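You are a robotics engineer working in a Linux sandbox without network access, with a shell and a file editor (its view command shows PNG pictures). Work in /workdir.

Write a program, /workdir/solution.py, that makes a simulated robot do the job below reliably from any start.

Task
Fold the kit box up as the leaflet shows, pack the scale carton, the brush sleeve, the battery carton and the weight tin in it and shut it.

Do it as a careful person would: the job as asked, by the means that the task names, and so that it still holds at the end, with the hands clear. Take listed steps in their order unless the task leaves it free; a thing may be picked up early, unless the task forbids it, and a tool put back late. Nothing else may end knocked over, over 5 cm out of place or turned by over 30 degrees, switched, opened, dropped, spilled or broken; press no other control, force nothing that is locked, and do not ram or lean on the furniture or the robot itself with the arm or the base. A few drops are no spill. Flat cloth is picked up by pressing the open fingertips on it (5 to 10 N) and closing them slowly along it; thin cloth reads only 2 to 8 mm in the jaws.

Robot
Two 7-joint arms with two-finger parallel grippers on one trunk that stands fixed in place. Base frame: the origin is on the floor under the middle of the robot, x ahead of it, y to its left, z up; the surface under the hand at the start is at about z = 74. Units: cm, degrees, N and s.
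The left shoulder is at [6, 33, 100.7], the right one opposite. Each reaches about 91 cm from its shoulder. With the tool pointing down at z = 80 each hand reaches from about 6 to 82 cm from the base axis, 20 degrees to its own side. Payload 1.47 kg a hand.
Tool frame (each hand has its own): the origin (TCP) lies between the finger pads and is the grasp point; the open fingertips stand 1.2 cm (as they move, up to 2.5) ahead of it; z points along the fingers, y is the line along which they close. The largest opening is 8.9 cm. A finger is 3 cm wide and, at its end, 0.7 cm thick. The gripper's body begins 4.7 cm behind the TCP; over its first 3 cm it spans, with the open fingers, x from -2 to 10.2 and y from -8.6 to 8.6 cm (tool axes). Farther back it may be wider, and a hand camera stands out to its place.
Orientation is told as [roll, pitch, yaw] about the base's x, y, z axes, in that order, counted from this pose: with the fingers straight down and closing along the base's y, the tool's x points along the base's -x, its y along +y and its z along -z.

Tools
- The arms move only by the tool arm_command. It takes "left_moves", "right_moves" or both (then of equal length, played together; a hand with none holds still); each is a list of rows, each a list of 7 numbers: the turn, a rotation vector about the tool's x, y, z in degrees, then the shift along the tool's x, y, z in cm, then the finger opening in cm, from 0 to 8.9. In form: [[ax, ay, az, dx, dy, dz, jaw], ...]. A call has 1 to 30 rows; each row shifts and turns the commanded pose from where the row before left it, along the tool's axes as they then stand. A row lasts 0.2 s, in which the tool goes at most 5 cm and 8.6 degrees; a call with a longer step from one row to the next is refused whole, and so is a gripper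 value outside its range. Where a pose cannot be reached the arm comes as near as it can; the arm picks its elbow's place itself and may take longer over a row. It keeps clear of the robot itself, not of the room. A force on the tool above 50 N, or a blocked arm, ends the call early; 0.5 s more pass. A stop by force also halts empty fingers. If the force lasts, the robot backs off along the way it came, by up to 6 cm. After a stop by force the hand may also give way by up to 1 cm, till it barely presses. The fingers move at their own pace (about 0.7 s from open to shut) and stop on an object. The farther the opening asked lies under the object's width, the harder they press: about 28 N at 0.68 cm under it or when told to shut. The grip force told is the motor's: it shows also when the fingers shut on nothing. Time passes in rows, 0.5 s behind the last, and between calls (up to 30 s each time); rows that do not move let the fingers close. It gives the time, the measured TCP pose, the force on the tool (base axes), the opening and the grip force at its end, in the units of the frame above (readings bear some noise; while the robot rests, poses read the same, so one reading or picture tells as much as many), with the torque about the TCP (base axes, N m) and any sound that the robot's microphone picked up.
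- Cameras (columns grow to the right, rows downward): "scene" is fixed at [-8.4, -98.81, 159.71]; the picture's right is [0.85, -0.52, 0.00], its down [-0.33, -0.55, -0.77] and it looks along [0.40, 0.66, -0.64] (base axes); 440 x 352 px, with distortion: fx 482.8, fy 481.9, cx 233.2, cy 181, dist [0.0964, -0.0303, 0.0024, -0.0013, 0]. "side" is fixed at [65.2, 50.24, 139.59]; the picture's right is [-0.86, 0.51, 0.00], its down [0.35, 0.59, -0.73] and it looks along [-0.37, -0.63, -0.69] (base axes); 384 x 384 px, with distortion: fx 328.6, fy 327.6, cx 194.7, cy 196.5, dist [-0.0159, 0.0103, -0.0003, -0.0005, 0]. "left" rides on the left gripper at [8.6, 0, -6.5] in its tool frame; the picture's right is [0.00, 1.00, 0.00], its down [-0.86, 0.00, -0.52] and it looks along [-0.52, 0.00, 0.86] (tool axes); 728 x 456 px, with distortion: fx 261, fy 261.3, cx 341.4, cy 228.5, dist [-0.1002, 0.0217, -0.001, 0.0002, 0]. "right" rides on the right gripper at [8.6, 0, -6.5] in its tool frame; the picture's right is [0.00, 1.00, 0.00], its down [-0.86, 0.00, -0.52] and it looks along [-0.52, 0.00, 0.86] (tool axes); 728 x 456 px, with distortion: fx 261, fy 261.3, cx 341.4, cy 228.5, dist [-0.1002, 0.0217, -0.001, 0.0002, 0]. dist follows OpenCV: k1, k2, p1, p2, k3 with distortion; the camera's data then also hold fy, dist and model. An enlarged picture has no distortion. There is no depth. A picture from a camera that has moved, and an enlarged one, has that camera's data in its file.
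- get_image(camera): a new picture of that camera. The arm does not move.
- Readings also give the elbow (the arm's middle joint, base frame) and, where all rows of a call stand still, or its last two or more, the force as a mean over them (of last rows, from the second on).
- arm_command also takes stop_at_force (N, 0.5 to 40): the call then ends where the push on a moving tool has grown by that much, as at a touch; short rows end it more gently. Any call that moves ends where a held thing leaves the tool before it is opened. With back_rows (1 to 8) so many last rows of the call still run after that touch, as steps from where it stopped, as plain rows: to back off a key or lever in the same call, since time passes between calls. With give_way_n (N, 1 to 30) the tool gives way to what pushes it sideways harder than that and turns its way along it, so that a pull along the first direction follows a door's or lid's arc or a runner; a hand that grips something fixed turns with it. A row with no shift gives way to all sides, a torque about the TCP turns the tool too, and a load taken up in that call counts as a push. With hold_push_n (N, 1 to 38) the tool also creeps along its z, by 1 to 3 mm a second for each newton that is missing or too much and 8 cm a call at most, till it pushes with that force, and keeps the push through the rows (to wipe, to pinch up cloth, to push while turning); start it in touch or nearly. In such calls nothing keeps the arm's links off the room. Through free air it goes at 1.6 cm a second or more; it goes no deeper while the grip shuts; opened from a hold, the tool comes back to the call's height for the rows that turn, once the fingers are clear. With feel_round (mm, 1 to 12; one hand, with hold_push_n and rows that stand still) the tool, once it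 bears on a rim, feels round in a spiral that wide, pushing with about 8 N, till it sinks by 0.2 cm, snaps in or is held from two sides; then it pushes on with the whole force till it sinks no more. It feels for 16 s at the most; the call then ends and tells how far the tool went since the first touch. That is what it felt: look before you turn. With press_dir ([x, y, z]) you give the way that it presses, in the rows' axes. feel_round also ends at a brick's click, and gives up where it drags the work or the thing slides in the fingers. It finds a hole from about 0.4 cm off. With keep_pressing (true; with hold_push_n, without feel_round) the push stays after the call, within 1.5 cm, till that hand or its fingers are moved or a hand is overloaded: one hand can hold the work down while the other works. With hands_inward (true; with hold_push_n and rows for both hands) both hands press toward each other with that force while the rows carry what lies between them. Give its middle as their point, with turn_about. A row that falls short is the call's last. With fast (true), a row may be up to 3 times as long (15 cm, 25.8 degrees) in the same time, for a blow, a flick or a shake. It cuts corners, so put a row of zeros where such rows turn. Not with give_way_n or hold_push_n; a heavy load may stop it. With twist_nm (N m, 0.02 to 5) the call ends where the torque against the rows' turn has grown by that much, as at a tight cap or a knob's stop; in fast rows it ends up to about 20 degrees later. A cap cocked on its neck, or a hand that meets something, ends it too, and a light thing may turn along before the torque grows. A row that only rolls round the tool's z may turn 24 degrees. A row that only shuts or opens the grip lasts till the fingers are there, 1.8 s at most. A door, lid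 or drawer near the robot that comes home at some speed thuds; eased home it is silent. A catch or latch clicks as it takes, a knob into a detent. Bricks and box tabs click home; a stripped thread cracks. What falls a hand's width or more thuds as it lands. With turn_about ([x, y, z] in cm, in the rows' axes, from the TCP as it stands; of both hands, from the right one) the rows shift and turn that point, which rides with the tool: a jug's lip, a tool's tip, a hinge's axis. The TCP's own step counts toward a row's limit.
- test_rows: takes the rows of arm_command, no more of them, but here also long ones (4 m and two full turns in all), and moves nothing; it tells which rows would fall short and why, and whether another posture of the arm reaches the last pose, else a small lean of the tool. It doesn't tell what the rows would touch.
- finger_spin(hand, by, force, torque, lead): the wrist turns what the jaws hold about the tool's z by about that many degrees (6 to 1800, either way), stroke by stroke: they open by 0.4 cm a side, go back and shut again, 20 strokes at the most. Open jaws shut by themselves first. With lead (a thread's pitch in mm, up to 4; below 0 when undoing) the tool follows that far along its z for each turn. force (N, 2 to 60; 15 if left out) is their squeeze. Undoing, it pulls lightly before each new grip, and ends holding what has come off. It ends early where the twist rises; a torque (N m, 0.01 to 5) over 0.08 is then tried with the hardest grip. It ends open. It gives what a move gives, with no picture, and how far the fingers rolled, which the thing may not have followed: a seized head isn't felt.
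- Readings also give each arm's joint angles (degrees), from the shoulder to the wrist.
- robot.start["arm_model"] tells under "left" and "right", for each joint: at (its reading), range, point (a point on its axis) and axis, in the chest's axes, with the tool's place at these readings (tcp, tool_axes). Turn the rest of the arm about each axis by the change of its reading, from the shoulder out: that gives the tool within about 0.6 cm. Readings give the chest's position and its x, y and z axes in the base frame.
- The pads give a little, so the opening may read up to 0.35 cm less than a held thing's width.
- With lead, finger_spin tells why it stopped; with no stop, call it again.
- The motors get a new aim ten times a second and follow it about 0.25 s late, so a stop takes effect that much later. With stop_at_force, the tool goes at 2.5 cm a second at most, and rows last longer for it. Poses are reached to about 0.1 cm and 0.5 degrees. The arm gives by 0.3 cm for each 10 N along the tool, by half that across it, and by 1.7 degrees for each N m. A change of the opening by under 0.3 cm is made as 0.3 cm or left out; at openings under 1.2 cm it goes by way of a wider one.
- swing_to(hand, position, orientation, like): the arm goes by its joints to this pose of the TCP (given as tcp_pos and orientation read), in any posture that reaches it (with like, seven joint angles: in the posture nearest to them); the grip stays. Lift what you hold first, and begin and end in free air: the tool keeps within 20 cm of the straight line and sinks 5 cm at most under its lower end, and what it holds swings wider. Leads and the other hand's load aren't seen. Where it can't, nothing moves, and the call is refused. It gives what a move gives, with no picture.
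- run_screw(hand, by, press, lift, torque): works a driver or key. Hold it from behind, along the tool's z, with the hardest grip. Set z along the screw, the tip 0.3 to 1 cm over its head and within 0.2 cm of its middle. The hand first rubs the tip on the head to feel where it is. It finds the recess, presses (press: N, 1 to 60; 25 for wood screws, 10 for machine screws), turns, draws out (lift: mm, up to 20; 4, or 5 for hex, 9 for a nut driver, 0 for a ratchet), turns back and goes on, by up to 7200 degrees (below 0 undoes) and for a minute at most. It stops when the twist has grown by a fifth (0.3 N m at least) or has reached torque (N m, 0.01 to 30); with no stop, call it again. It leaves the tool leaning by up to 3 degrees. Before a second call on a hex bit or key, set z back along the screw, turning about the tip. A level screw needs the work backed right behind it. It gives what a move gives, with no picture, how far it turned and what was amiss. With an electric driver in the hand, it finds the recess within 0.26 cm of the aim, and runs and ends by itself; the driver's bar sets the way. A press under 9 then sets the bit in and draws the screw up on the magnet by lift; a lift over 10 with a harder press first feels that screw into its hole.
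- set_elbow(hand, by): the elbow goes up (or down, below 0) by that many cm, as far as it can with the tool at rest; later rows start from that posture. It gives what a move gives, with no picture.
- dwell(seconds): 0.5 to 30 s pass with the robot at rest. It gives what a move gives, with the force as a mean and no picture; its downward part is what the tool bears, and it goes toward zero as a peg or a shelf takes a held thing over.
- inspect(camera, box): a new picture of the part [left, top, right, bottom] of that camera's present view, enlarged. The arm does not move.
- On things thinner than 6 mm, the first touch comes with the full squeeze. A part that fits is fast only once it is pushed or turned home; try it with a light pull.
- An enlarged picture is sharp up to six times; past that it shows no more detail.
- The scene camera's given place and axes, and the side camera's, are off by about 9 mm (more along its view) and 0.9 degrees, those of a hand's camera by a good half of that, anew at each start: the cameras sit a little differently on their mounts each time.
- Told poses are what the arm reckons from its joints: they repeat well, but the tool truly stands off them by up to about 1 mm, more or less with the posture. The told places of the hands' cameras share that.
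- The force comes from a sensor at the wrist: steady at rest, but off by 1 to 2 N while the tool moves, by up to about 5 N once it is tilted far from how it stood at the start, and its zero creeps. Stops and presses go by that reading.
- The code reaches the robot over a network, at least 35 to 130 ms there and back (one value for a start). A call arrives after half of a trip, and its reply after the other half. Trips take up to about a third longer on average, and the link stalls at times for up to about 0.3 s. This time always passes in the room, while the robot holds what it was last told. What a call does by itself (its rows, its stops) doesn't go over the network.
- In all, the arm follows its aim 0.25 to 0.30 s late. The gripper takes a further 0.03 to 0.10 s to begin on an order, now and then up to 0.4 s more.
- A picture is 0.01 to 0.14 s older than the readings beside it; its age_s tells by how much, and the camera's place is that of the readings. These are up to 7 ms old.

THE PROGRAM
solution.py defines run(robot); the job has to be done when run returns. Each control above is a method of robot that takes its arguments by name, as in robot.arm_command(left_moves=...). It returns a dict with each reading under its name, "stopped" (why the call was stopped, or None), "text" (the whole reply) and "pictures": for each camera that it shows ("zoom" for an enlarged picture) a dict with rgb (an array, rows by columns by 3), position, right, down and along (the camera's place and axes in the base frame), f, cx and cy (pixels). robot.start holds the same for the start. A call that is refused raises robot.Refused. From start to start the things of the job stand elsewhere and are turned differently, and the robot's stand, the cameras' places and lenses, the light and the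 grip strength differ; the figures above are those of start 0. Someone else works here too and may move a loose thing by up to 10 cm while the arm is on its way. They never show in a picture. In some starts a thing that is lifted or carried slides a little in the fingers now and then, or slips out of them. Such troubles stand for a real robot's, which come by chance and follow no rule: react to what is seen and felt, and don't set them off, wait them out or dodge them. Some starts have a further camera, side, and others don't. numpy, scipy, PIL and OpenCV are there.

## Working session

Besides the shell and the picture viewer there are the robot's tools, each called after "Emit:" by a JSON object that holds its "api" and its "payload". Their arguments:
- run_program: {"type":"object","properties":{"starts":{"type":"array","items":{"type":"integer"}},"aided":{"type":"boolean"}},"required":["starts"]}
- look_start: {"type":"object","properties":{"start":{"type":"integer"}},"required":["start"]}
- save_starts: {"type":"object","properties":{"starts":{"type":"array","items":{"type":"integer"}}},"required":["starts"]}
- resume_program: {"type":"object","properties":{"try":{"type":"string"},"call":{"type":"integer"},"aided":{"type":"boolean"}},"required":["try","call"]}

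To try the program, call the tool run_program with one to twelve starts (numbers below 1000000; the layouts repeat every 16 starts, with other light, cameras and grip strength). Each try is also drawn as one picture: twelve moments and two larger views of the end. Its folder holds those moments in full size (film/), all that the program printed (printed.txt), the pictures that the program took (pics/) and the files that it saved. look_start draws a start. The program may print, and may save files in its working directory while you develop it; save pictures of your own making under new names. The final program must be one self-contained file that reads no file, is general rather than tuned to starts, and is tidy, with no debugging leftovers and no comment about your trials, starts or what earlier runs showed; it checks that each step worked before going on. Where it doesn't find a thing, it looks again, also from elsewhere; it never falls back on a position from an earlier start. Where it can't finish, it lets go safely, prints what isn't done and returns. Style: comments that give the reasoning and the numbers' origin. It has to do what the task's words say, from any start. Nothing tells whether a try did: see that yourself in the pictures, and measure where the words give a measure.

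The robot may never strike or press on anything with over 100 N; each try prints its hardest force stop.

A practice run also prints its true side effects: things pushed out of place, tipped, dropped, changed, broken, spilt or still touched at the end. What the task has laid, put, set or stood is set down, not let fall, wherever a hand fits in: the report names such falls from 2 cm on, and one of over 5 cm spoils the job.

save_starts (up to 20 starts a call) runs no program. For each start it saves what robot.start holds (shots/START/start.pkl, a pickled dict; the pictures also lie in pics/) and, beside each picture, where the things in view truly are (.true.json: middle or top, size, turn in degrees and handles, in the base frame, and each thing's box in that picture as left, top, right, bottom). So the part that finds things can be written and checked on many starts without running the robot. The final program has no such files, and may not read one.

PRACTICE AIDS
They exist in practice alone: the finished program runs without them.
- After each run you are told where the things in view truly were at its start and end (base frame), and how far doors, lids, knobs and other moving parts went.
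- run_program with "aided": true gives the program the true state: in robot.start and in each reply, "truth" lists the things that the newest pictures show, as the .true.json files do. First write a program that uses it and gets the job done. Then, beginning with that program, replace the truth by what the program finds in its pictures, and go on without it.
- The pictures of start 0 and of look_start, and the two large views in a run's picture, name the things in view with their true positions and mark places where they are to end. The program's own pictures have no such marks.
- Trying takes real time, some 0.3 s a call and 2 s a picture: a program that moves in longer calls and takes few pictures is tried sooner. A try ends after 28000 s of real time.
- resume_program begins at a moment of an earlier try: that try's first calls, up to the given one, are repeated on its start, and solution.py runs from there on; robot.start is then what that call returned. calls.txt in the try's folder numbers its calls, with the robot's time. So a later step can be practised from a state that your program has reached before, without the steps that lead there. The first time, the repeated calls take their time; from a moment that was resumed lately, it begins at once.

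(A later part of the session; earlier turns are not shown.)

```bash
cd /workdir && cat src/d1_view.py src/d2_things.py
```

```text
# ---------------------------------------------------------------------------------- pictures

def hand_spheres(jaw):
    """A gripper as balls (x, y, z, radius) in tool axes: fingers, knuckles, body, then camera."""
    balls = [(x, jaw / 2 + 0.6, tip_ahead(jaw) - z, 0.95) for x in (-1, 0, 1) for z in (0.6, 1.6, 2.6, 3.6)]
    balls += [(0, jaw / 2 + 1.7, -1.8, 1.7), (0, 3.3 + 0.3 * jaw, -3.7, 2.4), (0, 2.5, -7, 3.4), (0, 2, -12, 4.2)]
    return np.array(balls + [(x, -y, z, r) for x, y, z, r in balls]
                    + [(0, 0, -17, 5), (0, 0, -23, 5.5), (-4.5, 0, -10, 2.7), (9.4, 0, -8.2, 2.6)])


class View:
    """One picture of a hand's camera, with the hands that may hide something in it."""
    OFFSETS = np.arange(-60, 61) * 0.05     # cm across a line at which its surroundings are read

    def __init__(self, picture, hand):
        self.picture, self.hand, self.rgb = picture, hand, picture['rgb']
        # Logarithms make contrasts independent of the light, and blue survives overexposure.
        self.log = np.log(self.rgb.astype(np.float32) + 10) - hand.cast
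        self.grey = self.log.mean(2)
        balls = []
        for each in (hand.link.left, hand.link.right):
            own = hand_spheres(each.width)[:-1 if each is hand else None]
            balls.append(np.c_[each.pose[0] + own[:, :3] @ each.pose[1].T, own[:, 3]])
        self.balls = np.vstack(balls)
        self.correct(hand.mount)

    def correct(self, mount):
        axes = np.array([self.picture[key] for key in ('right', 'down', 'along')]).T
        self.eye = vec(*self.picture['position']) + axes @ mount[:3]
        self.axes = axes @ Rotation.from_rotvec(mount[3:], degrees=True).as_matrix()

    def project(self, points):
        lens, d = self.picture, (points - self.eye) @ self.axes
        x, y = (d[..., i] / np.maximum(d[..., 2], 1e-3) for i in (0, 1))
        k1, k2, p1, p2, k3 = lens.get('dist', [0] * 5)
        r2 = np.minimum(x * x + y * y, 9)
        gain = 1 + r2 * (k1 + r2 * (k2 + r2 * k3))
        return np.stack([lens['f'] * (x * gain + 2 * p1 * x * y + p2 * (r2 + 2 * x * x)) + lens['cx'],
                         lens.get('fy', lens['f']) * (y * gain + p1 * (r2 + 2 * y * y) + 2 * p2 * x * y)
                         + lens['cy']], -1)

    def sample(self, image, points):
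        """An image's values at a 2-D array of points."""
        pixels = self.project(points).astype(np.float32)
        return cv2.remap(image, pixels, None, cv2.INTER_LINEAR, borderMode=cv2.BORDER_REPLICATE)

    def shows(self, points):
        """Which points lie inside the picture and behind no hand."""
        pixels = self.project(points)
        seen = ((pixels > 4) & (pixels < vec(*self.grey.shape[::-1]) - 5)).all(-1)
        way, far = unit(points - self.eye), norm(points - self.eye)
        for *centre, radius in self.balls:
            along = way @ (centre - self.eye)
            seen &= (along < 0) | (along > far) | (norm(centre - self.eye) ** 2 - along ** 2 > radius ** 2)
        return seen

    def evidence(self, points, runs, dark):
        """For short pieces of line: the direction across each, and how much the picture looks like
        that line (below 1, about 0 by chance) at each offset. Flat creases and slots are dark
        lines; any other edge shows as a change of brightness."""
        across = unit(np.cross(runs, points - self.eye))
        strips = (points[:, None, None] + across[:, None, None] * self.OFFSETS[:, None, None]
                  + runs[:, None, None] * np.linspace(-0.45, 0.45, 8)[:, None])
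        profile = self.sample(self.grey, strips.reshape(len(points), -1, 3))
        profile = profile.reshape(len(points), -1, 8).mean(2)
        soft = gaussian_filter1d(profile, 1.6, axis=1)
        line = np.maximum(np.minimum(np.roll(soft, 8, 1), np.roll(soft, -8, 1)) - soft, 0)
        edge = 6 * gaussian_filter1d(np.abs(gaussian_filter1d(profile, 1.0, axis=1, order=1)), 2.5, axis=1)
        strength = np.where(dark[:, None], line / (line + 0.04), edge / (edge + 0.12))
        return across, strength - gaussian_filter1d(strength, 14, axis=1)


# ------------------------------------------------------------------------------ seeing the box

def pieces(start, end):
    """A line cut into pieces of about 2 cm: their middles and their runs."""
    count = max(1, round(norm(end - start) / 2))
    return [(start + (end - start) * (k + 0.5) / count, (end - start) / count) for k in range(count)]


def panel_lines(name):
    """A panel's pieces of line as middles, runs, and kinds: cut edge, crease or slot."""
    corners = [vec(*corner, CARD / 2) for corner in PANELS[name][1]]
    if name == 'floor':
        lines = [(vec(s * 3.45, 7.05, CARD), vec(s * 7, 7.05, CARD), 'slot') for s in (-1, 1)]
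    else:
        lines = [(corners[-1], corners[0], 'crease')]
        joints = [CREASES[child][0] for child in CREASES if PANELS[child][0] == name]
        lines += [(a, b, 'cut') for a, b in zip(corners, corners[1:]) if norm(b - a) > 1
                  and not any(norm((a + b) / 2 - joint) < 0.5 for joint in joints)]
    return [np.array(column) for column in zip(*[
        (*piece, kind) for a, b, kind in lines for piece in pieces(a, b)])]


LINES = {name: panel_lines(name) for name in PANELS}


def box_lines(box, view, names=PANELS, changed={}):
    """The pieces of line of these panels that the view should show: middles, runs, and which of
    them are dark lines."""
    eye = box.local(view.eye)
    folded = {name: box.folded(name, changed) for name in PANELS}
    found = []
    for name in names:
        if 'front ear' in name and box.angles['wall top'] > 60:
            continue    # it is inside the double wall
        middles, runs, kinds = LINES[name]
        turn, shift = folded[name]
        middles, dark = middles @ turn.T + shift, kinds == 'slot'
        if name != 'floor':
            # A crease shows at the card's surface: inside the fold or outside, as the eye stands.
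            crease = kinds == 'crease'
            faces = np.array([turn[:, 2], folded[PANELS[name][0]][0][:, 2]])
            inside = (faces @ (eye - middles[0]) > 0).all()
            middles[crease] += (1 if inside else -1) * CARD / 2 * faces.sum(0) / max(1 + faces[0] @ faces[1], 0.7)
            dark |= crease & (faces[0] @ faces[1] > cos(15))
        found.append((middles, runs @ turn.T, dark))
    middles, runs, dark = map(np.concatenate, zip(*found))
    seen = view.shows(box.at(middles)) & (norm(np.cross(unit(runs), unit(middles - eye))) > 0.35)
    for name, (turn, shift) in folded.items():
        start, end = (eye - shift) @ turn, (middles - shift) @ turn
        part = (CARD / 2 - start[2]) / np.where(np.abs(end[:, 2] - start[2]) < 1e-6, 1e-6, end[:, 2] - start[2])
        hit = (start + (end - start) * part[:, None])[:, None, :2] - PANELS[name][1]
        sides = np.roll(PANELS[name][1], -1, 0) - PANELS[name][1]
        turning = np.sign(sides[:, 0] * hit[..., 1] - sides[:, 1] * hit[..., 0])
        seen &= ~((np.abs(turning.sum(1)) == len(sides)) & (part > 0) & ((1 - part) * norm(end - start) > 0.7))
    return box.at(middles[seen]), runs[seen] @ box.axes.T, dark[seen]


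def search_blank(view):
    """Find the flat blank anywhere on the table by its creases and slots: (score, pose)."""
    scale = 4       # pixels a cm
    masks = np.zeros((2, 32 * scale, 46 * scale), np.float32)
    for middles, runs, kinds in LINES.values():
        for middle, run in zip(middles[kinds != 'cut'], runs[kinds != 'cut']):
            ends = [tuple(int(round(x)) for x in ((middle + k * run)[1::-1] + (30, 16)) * scale) for k in (-0.5, 0.5)]
            cv2.line(masks[int(abs(run[1]) > abs(run[0]))], *ends, 1)
    u, v = np.meshgrid(np.arange(-36, 36, 1 / scale), np.arange(-52, 38, 1 / scale), indexing='ij')
    best = 0, (0, 0, 0)
    for yaw in sweep(-51, 51, 1.5):
        points = Box((43, -16, yaw)).at(np.stack([u, v, np.full_like(u, CARD)], -1))
        grey, score = view.sample(view.grey, points), 0
        for k in (0, 1):
            soft = gaussian_filter1d(gaussian_filter1d(grey, 0.6 * scale, axis=k), 0.15 * scale, axis=1 - k)
            line = np.minimum(np.roll(soft, 2, 1 - k), np.roll(soft, -2, 1 - k)) - soft
            score = score + cv2.matchTemplate(np.clip(line / 0.03, 0, 1), masks[k], cv2.TM_CCORR)
        i, j = np.unravel_index(score.argmax(), score.shape)
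        if score[i, j] / masks.sum() > best[0]:
            best = score[i, j] / masks.sum(), (*points[i + 16 * scale, j + 30 * scale, :2], yaw)
    return best


def calibrate(box, views, hands):
    """Fit the flat blank's pose and the errors of both cameras' mounts to several views. The errors
    turn with the hand while the blank stays, which tells them apart."""
    def apply(x):
        box.pose = x[:3].copy()
        for hand, mount in zip(hands, x[3:].reshape(-1, 6)):
            hand.mount = mount.copy()
        for view in views:
            view.correct(view.hand.mount)

    x = np.r_[box.pose, np.zeros(12)]
    for window in (1.2, 0.6, 0.3):
        apply(x)
        marks = []
        for view in views:
            points, runs, dark = box_lines(box, view)
            points, runs = points[dark], runs[dark]
            across, table = view.evidence(points, runs, dark[dark])
            table[:, np.abs(View.OFFSETS) > window] = 0
            found = view.project(points + across * View.OFFSETS[table.argmax(1), None])
            run = unit(view.project(points + runs / 10) - view.project(points))
            normal = run[:, ::-1] * (1, -1) * norm(points - view.eye)[:, None] / view.picture['f']
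            good = table.max(1) > 0.15
            marks.append((box.local(points[good]), found[good], normal[good]))

        def misses(x):
            apply(x)
            # Lines are found to about 0.06 cm; mounts are off by less than 0.8 cm and degrees.
            return np.concatenate([((view.project(box.at(points)) - found) * normal).sum(1) / 0.06
                                   for view, (points, found, normal) in zip(views, marks)] + [x[3:] / 0.8])

        x = least_squares(misses, x, loss='cauchy', f_scale=1 + 2 * window).x
    apply(x)


def fit_pose(box, view, reach, turn=None):
    """Move the box by up to reach cm to where its lines fit the view best; give the evidence per
    piece of line, a little less where few are seen."""
    points, runs, dark = box_lines(box, view)
    if len(points) < 10:
        return 0.0
    across, table = view.evidence(points, runs, dark)
    arm = points - box.at(0, 0, 0)
    effect = np.c_[across[:, :2], (np.cross(UP, arm) * across).sum(1) * np.radians(1)]
    change = np.zeros(3)
    for span, angle in ((reach, turn or 3 * reach), (0.2, 0.8)):
        steps = np.linspace(-1, 1, 17)
        tries = change + np.stack(np.meshgrid(steps, steps, steps), -1).reshape(-1, 3) * (span, span, angle)
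        index = np.rint(tries @ effect.T / 0.05).astype(int).clip(-50, 50) + 60
        scores = table[np.arange(len(points)), index].sum(1) / (len(points) + 10)
        change = tries[scores.argmax()]
    box.pose = box.pose + change
    return scores.max()


def fit_angle(box, view, name, low, high):
    """Set a crease to the angle at which the panels that hang on it fit the view best."""
    moved = [name]
    for other, (parent, _) in PANELS.items():
        if parent in moved:
            moved.append(other)
    angles, scores = sweep(low, high, 1), []
    for angle in angles:
        points, runs, dark = box_lines(box, view, moved, {name: angle})
        scores.append(view.evidence(points, runs, dark)[1][:, 60].sum() if len(points) else 0)
    box.angles[name] = angles[np.argmax(scores)]
    return max(scores)


def lid_gap(box, view):
    """By how many degrees the lid stands ajar, or 90 if it is wide open. The edges of a shut lid
    are hard to tell from those of the walls, so this goes by the frame that is printed on it."""
    corners = [vec(*corner, 0) for corner in mirrored((8.2, -13.9), (8.2, -26.05))]
    middles, runs = map(np.array, zip(*[piece for a, b in zip(corners, np.roll(corners, 1, 0))
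                                        for piece in pieces(a, b)]))
    best = 0.2, 90      # the frame gives about 0.45
    for gap in range(-4, 50):
        turn, shift = box.folded('lid', {'back wall': 88, 'lid': 92 - gap})
        points = box.at(middles @ turn.T + shift)
        _, table = view.evidence(points, runs @ (box.axes @ turn).T, np.full(len(points), True))
        best = max(best, ((table[:, 60] * view.shows(points)).mean(), gap))
    return best[1]


# ---------------------------------------------------------------------- seeing the other things

SIZES = {'scale carton': (10.0, 5.6, 2.1), 'brush sleeve': (9.6, 2.2, 1.7),
         'battery carton': (4.8, 2.4, 1.7), 'weight tin': (4.2, 4.2, 1.9), 'board': (29.0, 17.0, 0.9)}
# Colours as log(red / green), log(blue / green), read from pictures. The scale carton is dark grey.
COLOURS = {'brush sleeve': vec(-0.45, 0.02), 'battery carton': vec(-0.55, -0.46),
           'weight tin': vec(0.85, -0.14), 'board': vec(-0.08, -0.28), 'card or table': vec(0.27, -0.36)}
SEEN = 0.25     # a good scores 0.3 in full glare and 0.7 without; the print on other things, 0.15


def grid(middle, reach, step):
    """A level square of points."""
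    count = int(reach / step)
    x, y = np.meshgrid(*[np.arange(-count, count + 1) * step] * 2, indexing='ij')
    return middle + np.stack([x, y, 0 * x], -1)


def rectangle(length, width):
    """Points round a rectangle, a centimetre apart at most."""
    corners = np.array([(1, 1, 0), (1, -1, 0), (-1, -1, 0), (-1, 1, 0)]) * (length, width, 0) / 2
    return np.array([a + (b - a) * t for a, b in zip(corners, np.roll(corners, 1, 0))
                     for t in sweep(0, 1, 1 / norm(b - a))])


def outline(name, place, yaw):
    """Points round a thing's foot."""
    length, width, _ = SIZES[name]
    if name == 'weight tin':
        return place + np.array([rot(UP, a) @ U for a in range(0, 360, 20)]) * width / 2
    return place + rectangle(length, width) @ rot(UP, yaw).T


def balance(box, views):
    """Learn a camera's colour cast from its views of the blank: plain card has the same colour
    wherever the scale carton is a pure grey."""
    floor = box.at(grid(UP * CARD, 7, 0.5))
    log = np.median([view.sample(view.log, floor) for view in views], axis=(0, 1, 2))
    views[0].hand.cast += log - log[1] - vec(0.17, 0, -0.29)


def likeness(view, name, points):
    """How much the picture looks like a thing at these points: 1 for its colour, -1 for any other.
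    White print and glare may be anything, and so may what is hidden."""
    log = cv2.GaussianBlur(view.sample(view.log, points), (0, 0), 0.7)
    colour = log[..., ::2] - log[..., 1:2]
    misfits, depths = {'grey': norm(colour)}, {}
    for other, typical in COLOURS.items():
        # Shadow deepens a colour, and gloss pales that of the goods.
        palest = 0.2 if other == name != 'board' else 0.7
        depths[other] = np.clip(colour @ typical / (typical @ typical), palest, 1.5)
        misfits[other] = norm(colour - depths[other][..., None] * typical)
    misfits['board'] += np.maximum(log.mean(-1) - 5.1, 0)   # it is matt: bright green is a good in glare
    share = dict(zip(misfits, softmax(-np.array([*misfits.values()]) / 0.04, axis=0)))
    white = share['grey'] * expit((log.mean(-1) - 4.9) / 0.1)
    if name == 'scale carton':
        own, sure = share['grey'] - white, 1
    elif name == 'board':
        own = 1 - share['card or table'] - white
        sure = 1 - share['grey'] - share['weight tin']
    else:
        own, sure = share[name], np.minimum(depths[name] / 0.6, 1)
    return (own * sure + 0.2 * white - (1 - own - white)) * view.shows(points)


def find_thing(view, name, middle, reach, level):
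    """Look for a thing around a point: (score, place of its foot, yaw). The score is how much its
    outline has its colour, less how much the surroundings do. level tells the ground's height."""
    length, width, height = SIZES[name]
    step, size = width / 12, length / 2 + width
    points = grid(vec(*middle[:2], level(middle) + height * 0.7), reach + size, step)
    like = likeness(view, name, points).astype(np.float32)
    patch, best = grid(np.zeros(3), size, step), (-np.inf,)
    for yaw in range(0, 180, 6):
        beyond = (np.abs(patch @ rot(UP, yaw))[..., :2] - (length / 2, width / 2)).max(-1) / width
        inside, ring = [(mask / mask.sum()).astype(np.float32)
                        for mask in (beyond < 0, (beyond > 0.2) & (beyond < 0.5))]
        score = cv2.filter2D(like, -1, inside) - cv2.filter2D(np.maximum(like, 0), -1, ring)
        score[norm(points[..., :2] - middle[:2]) > reach] = -np.inf
        best = max(best, (score.max(), *points.reshape(-1, 3)[score.argmax(), :2], yaw))

    # The side faces show too, so fit the whole body's outline as the camera sees it.
    start, foot = vec(*best[1:]), level(vec(*best[1:3], 0))
    points = grid(vec(*start[:2], foot + height), size, step / 2)
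    like = likeness(view, name, points)

    def beyond_outline(change):
        x, y, yaw = start + change
        top = outline(name, vec(x, y, foot + height), yaw)
        bottom = view.eye + (top - UP * height - view.eye) * (1 - height / (view.eye[2] - foot))
        planes = np.unique(ConvexHull(np.vstack([top, bottom])[:, :2]).equations.round(3), axis=0)
        return (points[..., :2] @ planes[:, :2].T + planes[:, 2]).max(-1)

    fit = minimize(lambda change: -(like * expit(-4 * beyond_outline(change) / step)).sum(), np.zeros(3),
                   method='Nelder-Mead', bounds=[(-1.2, 1.2), (-1.2, 1.2), (-12, 12)],
                   options=dict(initial_simplex=np.diag([0.4, 0.4, 4, 0])[:, :3], xatol=0.03, fatol=1))
    beyond = beyond_outline(fit.x) / step
    score = like[beyond < 0].mean() - np.maximum(like, 0)[(beyond > 1.5) & (beyond < 4)].mean()
    x, y, yaw = start + fit.x
    return score, vec(x, y, foot), yaw


def find_leaflet(views):
    """The foot of the leaflet's stand, where brown table ends and white paper begins, as
    (contrast, x at y = 0, slope)."""
    x, y = np.meshgrid(np.arange(48, 90, 0.25), np.arange(-35, 15), indexing='ij')
    best = (0, np.inf, 0)
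    for slope in sweep(-0.3, 0.3, 0.02):
        points = np.stack([x + slope * y, y, np.full_like(x, TABLE)], -1)
        total = 0
        for view in views:
            log = view.sample(view.log, points)
            step = gaussian_filter1d(log[..., 2] - log[..., 0], 2.5, axis=0, order=1) * 6
            total = total + np.clip(step, -0.3, 0.3) * view.shows(points)
        profile = total.mean(1) / len(views)
        best = max(best, (profile.max(), x[profile.argmax(), 0], slope))
    return best
```

```bash
cd /workdir && cat src/d3_eyes.py src/f_pack.py; cat dev.py mk2.sh
```

```text
class Eyes:
    """What the robot knows of the table, and the looks that keep it up to date."""

    def __init__(self, robot):
        self.link = Link(robot)
        self.left, self.right = self.link.left, self.link.right
        self.box = self.board = self.leaflet = None

    def view(self, hand):
        return View(self.link.call('get_image', camera=hand.name)['pictures'][hand.name], hand)

    def survey(self):
        """Find the blank, the board and the leaflet, and learn how the cameras sit."""
        def view_from(hand, place, camera):
            hand.travel(place + shift, tool(camera))
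            return self.view(hand)

        for hand in (self.right, self.left):
            hand.home()
        for shift in (vec(0, 0, 0), vec(-4, -4, 0), vec(3, 4, 0)):
            views = []
            for hand, y in ((self.right, -18), (self.left, -2)):
                outward = V * hand.side
                views += [view_from(hand, vec(42, y, 104) - 6 * outward, -outward),
                          view_from(hand, vec(50, y, 104), U),
                          view_from(hand, vec(42, y, 104) + 6 * outward, outward)]
                if hand is self.right:
                    score, pose = max(search_blank(view) for view in views[1:])
                if score > 0.33:    # chance reaches 0.25
                    # Only views from two heights tell a camera's shift from its tilt.
                    views.append(view_from(hand, Box(pose).at(0, 4 * hand.side - 4, 11), outward))
                hand.travel(vec(44, 29 * hand.side - 5, 104), tool(outward))
            if score <= 0.33:
                continue
            self.box = Box(pose)
            calibrate(self.box, views, (self.right, self.left))
            balance(self.box, [view for view in views if view.hand is self.left])
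            agreeing = sum(fit_pose(Box(self.box.pose), view, 0.2) > 0.15 for view in views)
            contrast, *self.leaflet = find_leaflet(views[::2])
            score, *self.board = find_thing(self.view(self.left), 'board', vec(46, 16, 0), 16, lambda _: TABLE)
            if agreeing >= len(views) - 1 and contrast > 0.05 and score > 0.4:
                return
        raise Failed('the blank, the board and the leaflet are not all to be seen')

    def board_edge(self, x):
        """How near the board comes to a box that stands at this x."""
        points = outline('board', *self.board)
        away = np.abs(points[:, 0] - x)
        return points[away < away.min() + 8, 1].min()

    def level(self, point):
        """The height of the ground at a point: the box's floor, the board or the table."""
        place, yaw = self.board
        if (np.abs(self.box.local(point)[:2]) < (9.65, 7.65)).all():
            return TABLE + CARD
        on_board = (np.abs((point - place) @ rot(UP, yaw))[:2] < vec(*SIZES['board'][:2]) / 2).all()
        return TABLE + on_board * SIZES['board'][2]

    def track(self, view):
        """Bring the box's pose up to date; tell whether the view shows the box. A fit at the old
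        place may rest on a few parallel lines, so also try wherever someone may have pushed it."""
        box, start, fits = self.box, self.box.pose.copy(), []
        for shift in grid(np.zeros(3), 10, 2.5).reshape(-1, 3):
            box.pose = start + shift
            fits.append((fit_pose(box, view, 1.5, turn=12), *box.pose))
        box.pose = vec(*max(fits)[1:])
        far = fit_pose(box, view, 1.0) / 1.15, *box.pose
        box.pose = start
        score, *pose = max(far, (fit_pose(box, view, 1.5), *box.pose))
        seen = score > 0.08     # chance gives 0.05, the box 0.13 to 0.35
        box.pose = vec(*pose) if seen else start
        return seen

    def look(self, hand, place, camera, scan={}):
        """Find the box from a place over it, and measure creases between two limits each."""
        for shift in (vec(0, 0, 0), vec(0, 0, 6), vec(-4, 4 * hand.side, 8)):
            hand.travel(*self.box.put(vec(*place) + shift, tool(camera)))
            view = self.view(hand)
            if self.track(view):
                for name, limits in scan.items():
                    fit_angle(self.box, view, name, *limits)
                return view
        raise Failed('the box is not to be seen')

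    def find_good(self, name):
        """Look for a good in the box and on and around the board, from other sides if glare hides
        it: (view, place, yaw)."""
        for shift, camera, reach in ((vec(0, -1, 22), V, 17), (vec(0, -4, 25), U, 20), (vec(-5, 3, 28), V, 30)):
            view = self.look(self.left, shift - 2 * V, camera)
            score, place, yaw = find_thing(view, name, self.box.at(0, 0, 0), 10, self.level)
            if score < SEEN:
                self.left.travel(self.board[0] + shift, tool(camera), 8.9)
                view = self.view(self.left)
                score, *board = find_thing(view, 'board', self.board[0], 11, lambda _: TABLE)
                if score > 0.5:
                    self.board = board
                score, place, yaw = find_thing(view, name, self.board[0], reach, self.level)
            if score >= SEEN:
                return view, place, yaw
        raise Failed(f'the {name} is not to be seen')


# Each good's place in the box and the way its length runs there. In this order there is room for
# the fingers beside each, and all stay clear of the lid's wings and flap.
PLACES = {'scale carton': (vec(-3.8, -0.3, CARD), V), 'brush sleeve': (vec(1.9, -0.3, CARD), V),
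          'battery carton': (vec(5.8, -3.1, CARD), U), 'weight tin': (vec(5.8, 1.9, CARD), U)}


def grip_height(name):
    """The TCP's height over a good's foot, with the fingertips 0.8 clear of the ground."""
    return 0.8 + tip_ahead(SIZES[name][1])


class Packer(Folder):
    def choose_grip(self, view, name, place, yaw):
        """The grip whose fingers keep clearest of the walls and the other goods, as
        (shift from the good's middle, the camera's side, opening)."""
        length, width, _ = SIZES[name]
        obstacles = [self.box.at(rectangle(19.3, 14.6))]
        for other in PLACES:
            score, *found = find_thing(view, other, place, 11, self.level)
            if other != name and score >= SEEN:
                obstacles.append(outline(other, *found))
        obstacles = np.vstack(obstacles)

        def merit(grip):
            shift, camera, jaw = grip
            x, y, _ = np.abs((obstacles - place - shift) @ tool(camera)).T
            gap = np.maximum(x - 1.6, np.abs(y - jaw / 2 - 0.65) - 0.65).min()
            return min(gap, 0.6) - 0.05 * norm(shift) + 0.1 * jaw + 0.05 * camera[1]

        # The camera stays off the side of the arm's own shoulder, where the last joint ends.
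        yaws = range(-60, 100, 30) if name == 'weight tin' else [(yaw + 65) % 180 - 65]
        ways = [rot(UP, a) @ U for a in yaws]
        spare = 0 if name == 'weight tin' else length / 2 - 1.5
        return max(((way * spare * part, way, width + room) for way in ways
                    for part in (0, -0.5, 0.5, -1, 1) for room in (2.4, 1.2)), key=merit)

    def holding(self):
        """The fingers go on to the opening asked unless something is between them."""
        return self.left.width > self.left.jaw + 0.12

    def pick(self, view, name, place, yaw):
        """Lift a good; tell how far its middle lies from the TCP, toward the camera."""
        hand, width = self.left, SIZES[name][1]
        shift, camera, jaw = self.choose_grip(view, name, place, yaw)
        shift = shift + UP * grip_height(name)
        hand.travel(place + shift + UP * 10, tool(camera), jaw)
        if hand.move(place + shift + UP * 2.5, stop_at_force=5):
            raise Failed(f'something is in the way over the {name}')
        # Someone may have moved it meanwhile: look once more from just above.
        score, now, turned = find_thing(self.view(hand), name, place, 10, self.level)
        if score >= SEEN:
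            if norm(now - place) > 1 or name != 'weight tin' and abs(sin(turned - yaw)) > sin(15):
                raise Failed(f'the {name} has moved')
            place = now
        hand.move(place + shift + UP * 2)
        if hand.move(place + shift, stop_at_force=5):
            hand.come_off(UP * 0.3)     # it may lie on top of something
        hand.grip(width + 0.3)
        # 0.3 under its width is a gentle grip; lying on its side, a carton is narrower.
        for under in (0.3, 0.7, 1.1):
            hand.grip(width - under)
            if self.holding():
                break
        hand.move(vec(*hand.aim[0][:2], TABLE + 7 + grip_height(name)), step=1.5)     # over the walls
        return -shift @ camera

    def set_down(self, name, off_middle):
        hand, box = self.left, self.box
        goal, way = PLACES[name]

        def over_goal(height):
            return box.put(goal - way * off_middle + UP * (grip_height(name) + height), tool(way))

        for _ in range(4):
            hand.travel(*over_goal(6.7))
            if not self.holding():
                raise Failed(f'the {name} is not in the hand')
            # The box may have been moved, and the good may have slid in the fingers.
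            view, tcp, before = self.view(hand), hand.pose[0], box.pose
            self.track(view)
            score, held, _ = find_thing(view, name, tcp, 4.5, lambda _: tcp[2] - grip_height(name))
            if score > 0.35:    # it scores less if it hangs aslant, and is then misplaced
                off_middle = (held - tcp) @ box.axes @ way
            if norm(box.pose[:2] - before[:2]) > 1.5:
                continue
            hand.move(*over_goal(6.7))
            if hand.move(*over_goal(1.2), stop_at_force=4):
                # One end touches early: a firmer push turns the good level in the fingers.
                hand.move(*over_goal(-0.3), step=0.3, stop_at_force=8)
            else:
                hand.move(*over_goal(-1), step=0.2, stop_at_force=3)
            if hand.pose[0][2] < over_goal(2.6)[0][2]:      # any higher, it is on a wall
                hand.grip(SIZES[name][1] + 0.6)
                hand.shift(UP * 8, step=2)
                return
            hand.come_off(UP * 3)
        raise Failed(f'the {name} does not go into the box')

    def put_back(self):
        """Set what the left hand holds down on the middle of the board."""
        hand = self.left
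        hand.travel(self.board[0] + UP * 12, tool(V))
        hand.shift(UP * -9, stop_at_force=3)
        hand.grip(hand.width + 1)
        hand.shift(UP * 10, step=2)

    def pack(self, name):
        """Fetch a good from wherever it lies, until it is seen at its place in the box."""
        set_down = False
        for tries in range(9):
            view, place, yaw = self.find_good(name)
            inside = (np.abs(self.box.local(outline(name, place, yaw))[:, :2]) < (9.5, 7.5)).all()
            placed = set_down and norm(self.box.local(place) - PLACES[name][0]) < 1.5
            # If it has fallen into the box and cannot be bettered, it is packed all the same.
            if inside and (placed or tries > 4):
                return
            try:
                self.set_down(name, self.pick(view, name, place, yaw))
                set_down = True
            except Failed as error:
                print('Trying again:', error)
                set_down = False
                if self.holding():
                    self.put_back()
                self.left.withdraw()
        raise Failed(f'the {name} does not get into the box')

    def stand_clear(self):
        """Let go of everything and take both hands up and away."""
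        for hand in (self.left, self.right):
            try:
                if hand.width > CARD / 2:
                    hand.grip(min(hand.width + 2, 8.9))
                hand.withdraw()
                hand.move(vec(38, 28 * hand.side, 102))
            except Failed as error:
                print(f'The {hand.name} hand stays where it is:', error)


def run(robot):
    job = Packer(robot)
    steps = [('lay the blank straight', job.place_blank), ('fold the tray', job.fold_tray),
             ('fold the lid', job.fold_lid),
             *[('pack the ' + name, partial(job.pack, name)) for name in PLACES],
             ('shut the lid', job.shut)]
    try:
        while steps:
            steps[0][1]()
            steps.pop(0)
        print('The box is folded, packed and shut.')
    except Failed as error:
        print(f'Stopped because {error}. Not done:', '; '.join(name for name, _ in steps))
    job.stand_clear()


# ---- development hooks
import pickle, sys, os
from PIL import Image
TRUTH = {}
NAMES = {'near side': 'right side', 'far side': 'left side', 'near wing': 'right lid wing', 'far wing': 'left lid wing', 'flap': 'lid flap',
         'near front ear': 'right front ear', 'far front ear': 'left front ear', 'near back ear': 'right back ear', 'far back ear': 'left back ear'}
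def true_pose():
    t = TRUTH['kit box']; pose = vec(*t['centre'][:2], (t['yaw'] + 360) % 360 - 180)
    return pose
def true_angles():
    return {n: TRUTH['kit box ' + NAMES.get(n, n)]['now'] for n in CREASES if 'kit box ' + NAMES.get(n, n) in TRUTH}
LOG = open('log.txt', 'w'); COUNT = [0, 0]; TOLD = {}; JOB = []
def say(*a): print(*a, file=LOG, flush=True)
def record(job, hand, p, tag):
    COUNT[1] += 1; box = getattr(job, 'box', None)
    pickle.dump(dict(p, tag=tag, hand=hand.name, truth=dict(TRUTH), call=COUNT[0], mount=hand.mount, state=box and (box.pose.copy(), dict(box.angles)), jaws=(job.left.jaw, job.right.jaw),
                     read={k: v for k, v in job.link.reading.items() if k.startswith(('left_', 'right_'))}), open(f'p{COUNT[0]:04d}.pkl', 'wb'))
_call = Link.call
def call(self, control, **kw):
    r = _call(self, control, **kw); COUNT[0] += 1
    for t in r.get('truth') or []: TRUTH[t['name']] = t
    f = sys._getframe(1); names = []
    while f:
        if isinstance(f.f_locals.get('self'), Eyes):
            if not JOB: JOB.append(f.f_locals['self'])
            names.append(f'{f.f_code.co_name}:{f.f_lineno}')
        f = f.f_back
    box = getattr(JOB[0], 'box', None) if JOB else None
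    out = f"{COUNT[0]} t{self.reading['time']:.0f} {names[0] if names else ''} {control if control != 'arm_command' else ''}"
    for h in (self.left, self.right):
        if h.name + '_moves' in kw or control == 'dwell' and norm(h.force) > 2:
            p, F = (box.local(h.pose[0]), h.force @ box.axes) if box else (h.pose[0], h.force)
            out += f" {h.name[0].upper()}({p[0]:.1f} {p[1]:.1f} {p[2]:.1f}) F({F[0]:.0f} {F[1]:.0f} {F[2]:.0f}) w{h.width}"
    if 'kit box' in TRUTH:
        now = {''.join(w[0] for w in n.split()) if ' ' in n else n: round(a) for n, a in true_angles().items()}
        now = {**{(n.replace('near ', 'n').replace('far ', 'f').replace('front ear', 'fe').replace('back ear', 'be').replace('front wall', 'fw').replace('wall top', 'wt').replace('inner wall', 'iw').replace('back wall', 'bw')): round(a) for n, a in true_angles().items()}}
        now['box'] = ','.join(f'{x:g}' for x in true_pose()) + (f"/{TRUTH['kit box']['tilt']}" if TRUTH['kit box']['tilt'] else '')
        for n in PLACES:
            if n in TRUTH: now[n.split()[0]] = ','.join(f'{x:g}' for x in (*TRUTH[n]['centre'], TRUTH[n]['yaw'], TRUTH[n]['tilt']))
        out += ''.join(f' {k}={v}' for k, v in now.items() if TOLD.get(k, 0) != v); TOLD.update(now)
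    if r.get('stopped'): out += ' STOP ' + r['stopped'][:90].replace('stopped in ', '').replace('the force on the tool changed by as much as was asked', 'touch').split(';')[0]
    if r.get('heard'): out += f" HEARD {r['heard']}"
    for k in r:
        if 'out of reach' in k: out += f' SHORT {r[k]}'
    say(out)
    return r
Link.call = call

_view = Eyes.view
def view(self, hand):
    w = _view(self, hand); record(self, hand, w.picture, sys._getframe(1).f_code.co_name + ' ' + sys._getframe(2).f_code.co_name); return w
Eyes.view = view
def r1(x): return ','.join(f'{a:.1f}' for a in x)
_track = Eyes.track
def track(self, w):
    before = self.box.pose.copy(); ok = _track(self, w); b = Box(self.box.pose); b.angles = self.box.angles
    say(f'  see {COUNT[0]} {fit_pose(b, w, 0.1):.2f} ' + (f'err {r1(self.box.pose - true_pose())}' if 'kit box' in TRUTH else f'at {r1(self.box.pose)}') + ('' if ok else ' LOST') + (' JUMP' if norm((self.box.pose - before)[:2]) > 1.5 else '')); return ok
Eyes.track = track
_fit_angle = fit_angle
def fit_angle(box, w, name, *a):
    s = _fit_angle(box, w, name, *a); say(f'  angle {name} {box.angles[name]:.0f} ({s:.1f}) true {true_angles().get(name)}'); return s
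_find_thing = find_thing
def find_thing(w, name, *a):
    s, p, yaw = _find_thing(w, name, *a); t = TRUTH.get(name.replace('board', 'goods board'))
    if sys._getframe(1).f_code.co_name != 'choose_grip': say(f'  thing {name} {s:.2f} ' + (f"err {r1((p - t['centre'])[:2])} {(yaw - t['yaw'] + 45) % 90 - 45:.0f}" if t else f'at {r1(p)} {yaw:.0f}'))
    return s, p, yaw
_lid_gap = lid_gap
def lid_gap(box, w):
    g = _lid_gap(box, w); say(f"  gap {g}"); return g
_survey = Eyes.survey
def survey(self):
    _survey(self); say('  survey', r1(self.box.pose), 'leaflet', self.leaflet, 'mounts', r1(self.left.mount), r1(self.right.mount))
Eyes.survey = survey
_print = print
def print(*a, **k):
    _print(*a, **k)
    if 'file' not in k: _print('  PRINT', *a, file=LOG, flush=True)
#!/bin/sh
cd /workdir; cat src/*.py dev.py "$@" > solution.py; python3 -m py_compile solution.py
```

```bash
cd /workdir && sed -n 1,250p src/e_steps.py
```

```text
# ------------------------------------------------------------------------------------ the job

def front_point(front, top, inner, along, u=0.0):
    """A point on the inner wall, along cm from its crease, for these three crease angles."""
    return (vec(u, 7.65, CARD / 2) + 5.33 * rising(V, front) + 0.69 * rising(V, front + top)
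            + along * rising(V, front + top + inner))


def lid_point(back, lid, along, u=0.0):
    """A point on the lid, along cm from its crease, for these two crease angles."""
    return vec(u, -7.63, CARD / 2) + 5.3 * rising(-V, back) + along * rising(-V, back + lid)


def behind(hinge, out, length, angle, radius, axes):
    """The pose in which a shut finger's back lies against the outer face of a raised panel.
    Up to 90 degrees the panel's edge rides on the finger; beyond, the fingertip presses the face."""
    along, normal = rising(out, angle), rising(out, angle - 90)
    finger = -np.sign(axes[:, 1] @ out)
    if angle <= 90:
        edge = hinge + along * length + normal * CARD / 2
        overlap = min(edge[2] - 0.2, np.interp(angle, [40, 90], [2.4, length - radius + 0.8]))
        edge -= out * np.interp(angle, [15, 30, 60, 90], [0, 0.3, 0.3, 0])
        return edge - axes @ vec(0, finger * 1.3, tip_ahead(0) - overlap), axes, 0.0
    tip = foremost(tip_points(0, [finger]) @ axes.T, -normal)
    return hinge + along * radius + normal * CARD / 2 - tip, axes, 0.0


def behind_lid(angle):
    """The finger's pose behind the lid; the angle is the back wall's and the lid's together."""
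    lid = max(angle - 90, min(12, angle / 5))
    axes = tool(U, -V, np.interp(angle, [60, 160], [0, 30]))
    return behind(lid_point(angle - lid, lid, 0, -3.5), -V, 14.4, angle,
                  np.interp(angle, [90, 170], [12.6, 10.5]), axes)


class Folder(Eyes):
    """The steps of the leaflet. Each begins with a look and raises Failed if it did not work."""

    def attempt(self, hand, step, *arguments):
        """Do a step; if it fails, take the hand back and try again."""
        for _ in range(2):
            try:
                return step(*arguments)
            except Failed as error:
                print('Trying again:', error)
                hand.withdraw()
                for holder in (self.left, self.right):
                    if holder.pinning:      # a stop by force also ends its push
                        holder.press(holder.pinning, 15, keep_pressing=True)
        return step(*arguments)

    # ---- holding and moving the box

    def hold(self, hand, point, axes, force=35):
        """Pin the box with shut fingers. The hand keeps pressing while the other one works."""
        box = self.box
        self.look(hand, (0, point[1] / 2, 22), U)
        position, _, _ = touching(point, UP, axes)
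        hand.travel(*box.put(position + UP * 9, axes, 0.0))
        if hand.move(box.at(position + UP * 0.7), stop_at_force=8):
            raise Failed('the finger meets something above the place where it is to hold the box')
        hand.press(force, 10, keep_pressing=True)
        # A leaning arm yields askew and would drag the box: give way, at about 20 N a cm.
        hand.follow([(hand.aim[0] + hand.force * vec(1, 1, 0) / 20, hand.aim[1], None)] * 4,
                    keep_pressing=True, **hand.pushing(force))
        if hand.force[2] < force / 2 or box.local(hand.pose[0])[2] < position[2] - 1.5:
            raise Failed('the finger misses the box')
        hand.pinning = force

    def let_go(self, hand):
        hand.press(1, 3)
        hand.come_off(UP * 2)
        hand.shift(UP * 11)

    def slide_blank(self, goal):
        """Press the flat blank with both hands and slide it to a pose."""
        box, link = self.box, self.link
        spots = {self.right: vec(0, -17, CARD + tip_ahead(0)), self.left: vec(0, 10, CARD + tip_ahead(0))}
        for hand, spot in spots.items():
            hand.travel(*box.put(spot + UP * 12, tool(V * hand.side), 0.0))
        before = box.pose
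        if not self.track(self.view(self.right)) or norm(box.pose[:2] - before[:2]) > 1.5:
            return      # it has been moved meanwhile
        link.play({hand: [(box.at(spot + UP * 0.4), hand.aim[1], None)] for hand, spot in spots.items()})
        link.play({hand: [(*hand.aim, None)] * 6 for hand in spots}, hold_push_n=12)
        change, middle = goal - box.pose, box.at(0, 0, 0)
        parts = sweep(0, 1, 0.5 / max(norm(change[:2]), abs(change[2]) * 0.3, 0.5))[1:]
        link.play({hand: [(middle + vec(*change[:2], 0) * t + rot(UP, change[2] * t) @ (hand.aim[0] - middle),
                           rot(UP, change[2] * t) @ hand.aim[1], None) for t in parts]
                   for hand in spots}, hold_push_n=12)
        link.play({hand: [(hand.aim[0] + UP * z, hand.aim[1], None) for z in (1, 14)] for hand in spots})
        for hand in spots:
            hand.aim = hand.pose
        box.pose = goal.copy()

    def place_blank(self):
        """Lay the blank straight, with room for a finger all round it, and pin it. The far side
        wall's edge is 15 from the middle and a hand behind it needs 6 more; the inner wall's is
        at 19.15."""
        left, right = self.left, self.right
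        self.survey()
        foot, slope = self.leaflet
        y = self.board_edge(foot - 21) - 19.15 - 2.5
        foot += slope * (y - 5)
        goal = vec(np.clip(49, foot - 23, foot - 21), y, 0)     # nearer suits the arms better

        def in_place(slack):
            return norm(self.box.pose[:2] - goal[:2]) < slack and abs(self.box.pose[2]) < 3 * slack

        for _ in range(7):
            if in_place(1):
                right.travel(*self.box.put(vec(-6, -30, 20), tool(-V)))
                self.attempt(left, self.hold, left, vec(0, 4, CARD), tool(-V, V, 45))
                self.look(right, (-3, -8, 18), -V)
                if in_place(2):
                    return
                self.let_go(left)
                left.travel(*self.box.put(vec(0, 24, 22), tool(V)))
            self.slide_blank(goal)
            left.travel(*self.box.put(vec(0, 24, 22), tool(V)))
            self.look(right, (0, -10, 24), -V)
        raise Failed('the blank does not slide to its place')

    # ---- raising a panel that lies flat

    def stroke(self, hand, edge, out, radius, camera, force, angles):
        """Set one pad on the table by a panel's edge, push against the edge and rise along an arc:
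        friction takes the edge up. Tell through how many of the angles it stayed on the pad."""
        box, jaw, gap = self.box, 4.0, 0.6
        axes = tool(camera, out, 6)
        pad = axes @ vec(0, np.sign(axes[:, 1] @ out) * jaw / 2, tip_ahead(jaw))
        start = edge + out * gap - pad
        hand.travel(*box.put(start + UP * 6, axes, jaw))
        hand.move(box.at(start + UP * 0.35))
        free = hand.force
        hand.press(6, 4, may_stop=True)
        hand.shift(box.axes @ -out * (gap + 0.1 + force / 16), step=0.12, may_stop=True, **hand.pushing(6))
        kept = 0
        for a0, a1 in zip([0, *angles], angles):
            centre = hand.aim[0] - box.axes @ rising(out, a0) * radius
            arc = np.linspace(a0, a1, min(int(radius * (a1 - a0) / 8), 30))
            hand.follow([(centre + box.axes @ rising(out, a) * radius, hand.aim[1], None) for a in arc],
                        may_stop=True, **hand.pushing(force, box.axes @ -out))
            if norm(hand.force - free) < 1.3:
                break
            kept += 1
        hand.shift(box.axes @ out * ((start - box.local(hand.aim[0])) @ out), step=0.7, may_stop=True)
        hand.come_off(UP)
        return kept

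    def lift(self, hand, name, hinge, length, camera, place, first_radius=None):
        """Bend a flat panel up so far that it stays off the table and a finger fits behind it.
        Flat card takes 13 N to start; once its edge is off the table, 5 N carry it further."""
        out = CREASES[name][1]
        edge = hinge * vec(1, 1, 0) + out * length
        for _ in range(4):
            started = self.stroke(hand, edge, out, first_radius or length, camera, 13, [25, 40])
            self.look(hand, place, camera)
            if started:
                raised = self.stroke(hand, edge, out, length, camera, 5, [35, 62]) == 2
                self.box.angles[name] = 27 if raised else 15
                self.look(hand, place, camera)
                if raised:
                    return
        raise Failed(f'the {name} does not come off the table')

    def push_over(self, hand, hinge, out, length, camera, angle, trail):
        """Push a raised panel over with the back of a shut finger and hold it there a while."""
        def at(a, overlap=0.9):
            axes = tool(camera, out, np.interp(a, [90, 150], [0, trail]))
            return behind(hinge, out, length, a, length - overlap, axes)

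        box = self.box
        start, axes, _ = at(15)
        start = start + out * 0.8
        hand.travel(*box.put(start + UP * 7, axes, 0.0))
        hand.move(box.at(start), step=2)
        hand.follow(box.path(map(at, sweep(15, 90, 5))))
        hand.follow(box.path(map(at, sweep(95, angle, 5))), stop_at_force=25)
        self.link.dwell(12)
        # On the way back the finger lies lower, or the panel's edge would catch under its bar.
        hand.follow(box.path(at(a, 1.7) for a in sweep(angle - 18, 95, 8)))
        hand.shift(box.axes @ out * 2, step=0.7)
        hand.shift(UP * 6)

    def fold_flat_panel(self, name, across, camera, angle, wanted, place, trail=0):
        """Card springs back to about two thirds of what it is folded beyond 14 degrees, if it is
        held for 10 s. So fold a panel well past where it is wanted, and measure where it rests."""
        hand, box = self.right, self.box
        point, out, length = CREASES[name]
        self.look(hand, place, camera)
        if box.angles[name] < 45:
            self.lift(hand, name, point + across, length, camera, place)
        for extra in (0, 6):
            self.push_over(hand, point + across, out, length, camera, angle + extra, trail)
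            box.angles[name] = wanted
            self.look(hand, place, camera, {name: (25, 115)})
            if box.angles[name] > wanted - 7:
                break
        if box.angles[name] < wanted - 18:
            raise Failed(f'the {name} does not stay up')

    # ---- ears

    def sweep_ear(self, hand, side, end, angle):
        """Swing an ear in with the fingertip just over the floor; a higher push tips the side wall."""
        hinge, inward, outward = vec(side * 9.65, end * 7.33, 0), -U * side, V * end

        def at(a, clear=0.0):
            along, ahead = outward * cos(a) + inward * sin(a), inward * cos(a) - outward * sin(a)
            # The wrist trails; in front it also leans to the left, or the far ear is out of reach.
            lean = -ahead * 10 + V * (end > 0) * 15 * max(cos(a), 0)
            axes = tool(outward, lean, norm(lean))
            points = tip_points(0) @ axes.T
            tip = foremost(points * vec(1, 1, 0), ahead) + UP * points[:, 2].min()
            return hinge + along * 4.3 - ahead * CARD / 2 - inward * clear + UP * 0.65 - tip, axes, 0.0

        box = self.box
        start, axes, _ = at(0, 2.4)
        hand.travel(*box.put(start + UP * 9, axes, 0.0))
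        if hand.move(box.at(start), stop_at_force=8):
            raise Failed('something is in the way beside an ear')
        hand.follow(box.path([at(0, 1.3), *map(at, sweep(0, angle, 10))]), step=1, stop_at_force=15)
        self.link.dwell(8)
        hand.follow(box.path(map(at, sweep(angle, 60, 15))), step=1.5)
        hand.shift(UP * 8)

    def fold_ear(self, hand, where, end, angle):
        side, toward = SIDES[where], 1 if end == 'front' else -1
        name, place = f'{where} {end} ear', (side * 6, toward * 8, 18)
        self.look(hand, place, V * toward)
        self.sweep_ear(hand, side, toward, angle)
        self.box.angles[name] = 84
        self.look(hand, place, V * toward, {where + ' side': (65, 100), name: (20, 125)})
        if self.box.angles[name] < 65:
            raise Failed(f'the {name} does not stay in')

    # ---- front wall

    def crease_inner_wall(self):
        """Take the inner wall by its faces and turn it. A push on its face would bend only the
        crease of the wall top, and the wall would later jam edge-on against the floor."""
        hand, box = self.left, self.box

        def at(front, top, inner, jaw, along=5.2):
            # Working off the middle and leaning toward the robot keeps the wrist within reach.
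            axes = tool(U, V, 90 - front - top - inner) @ rot(V, 8)
            return front_point(front, top, inner, along, -1), axes, jaw

        self.look(hand, (0, 12, 18), U)
```

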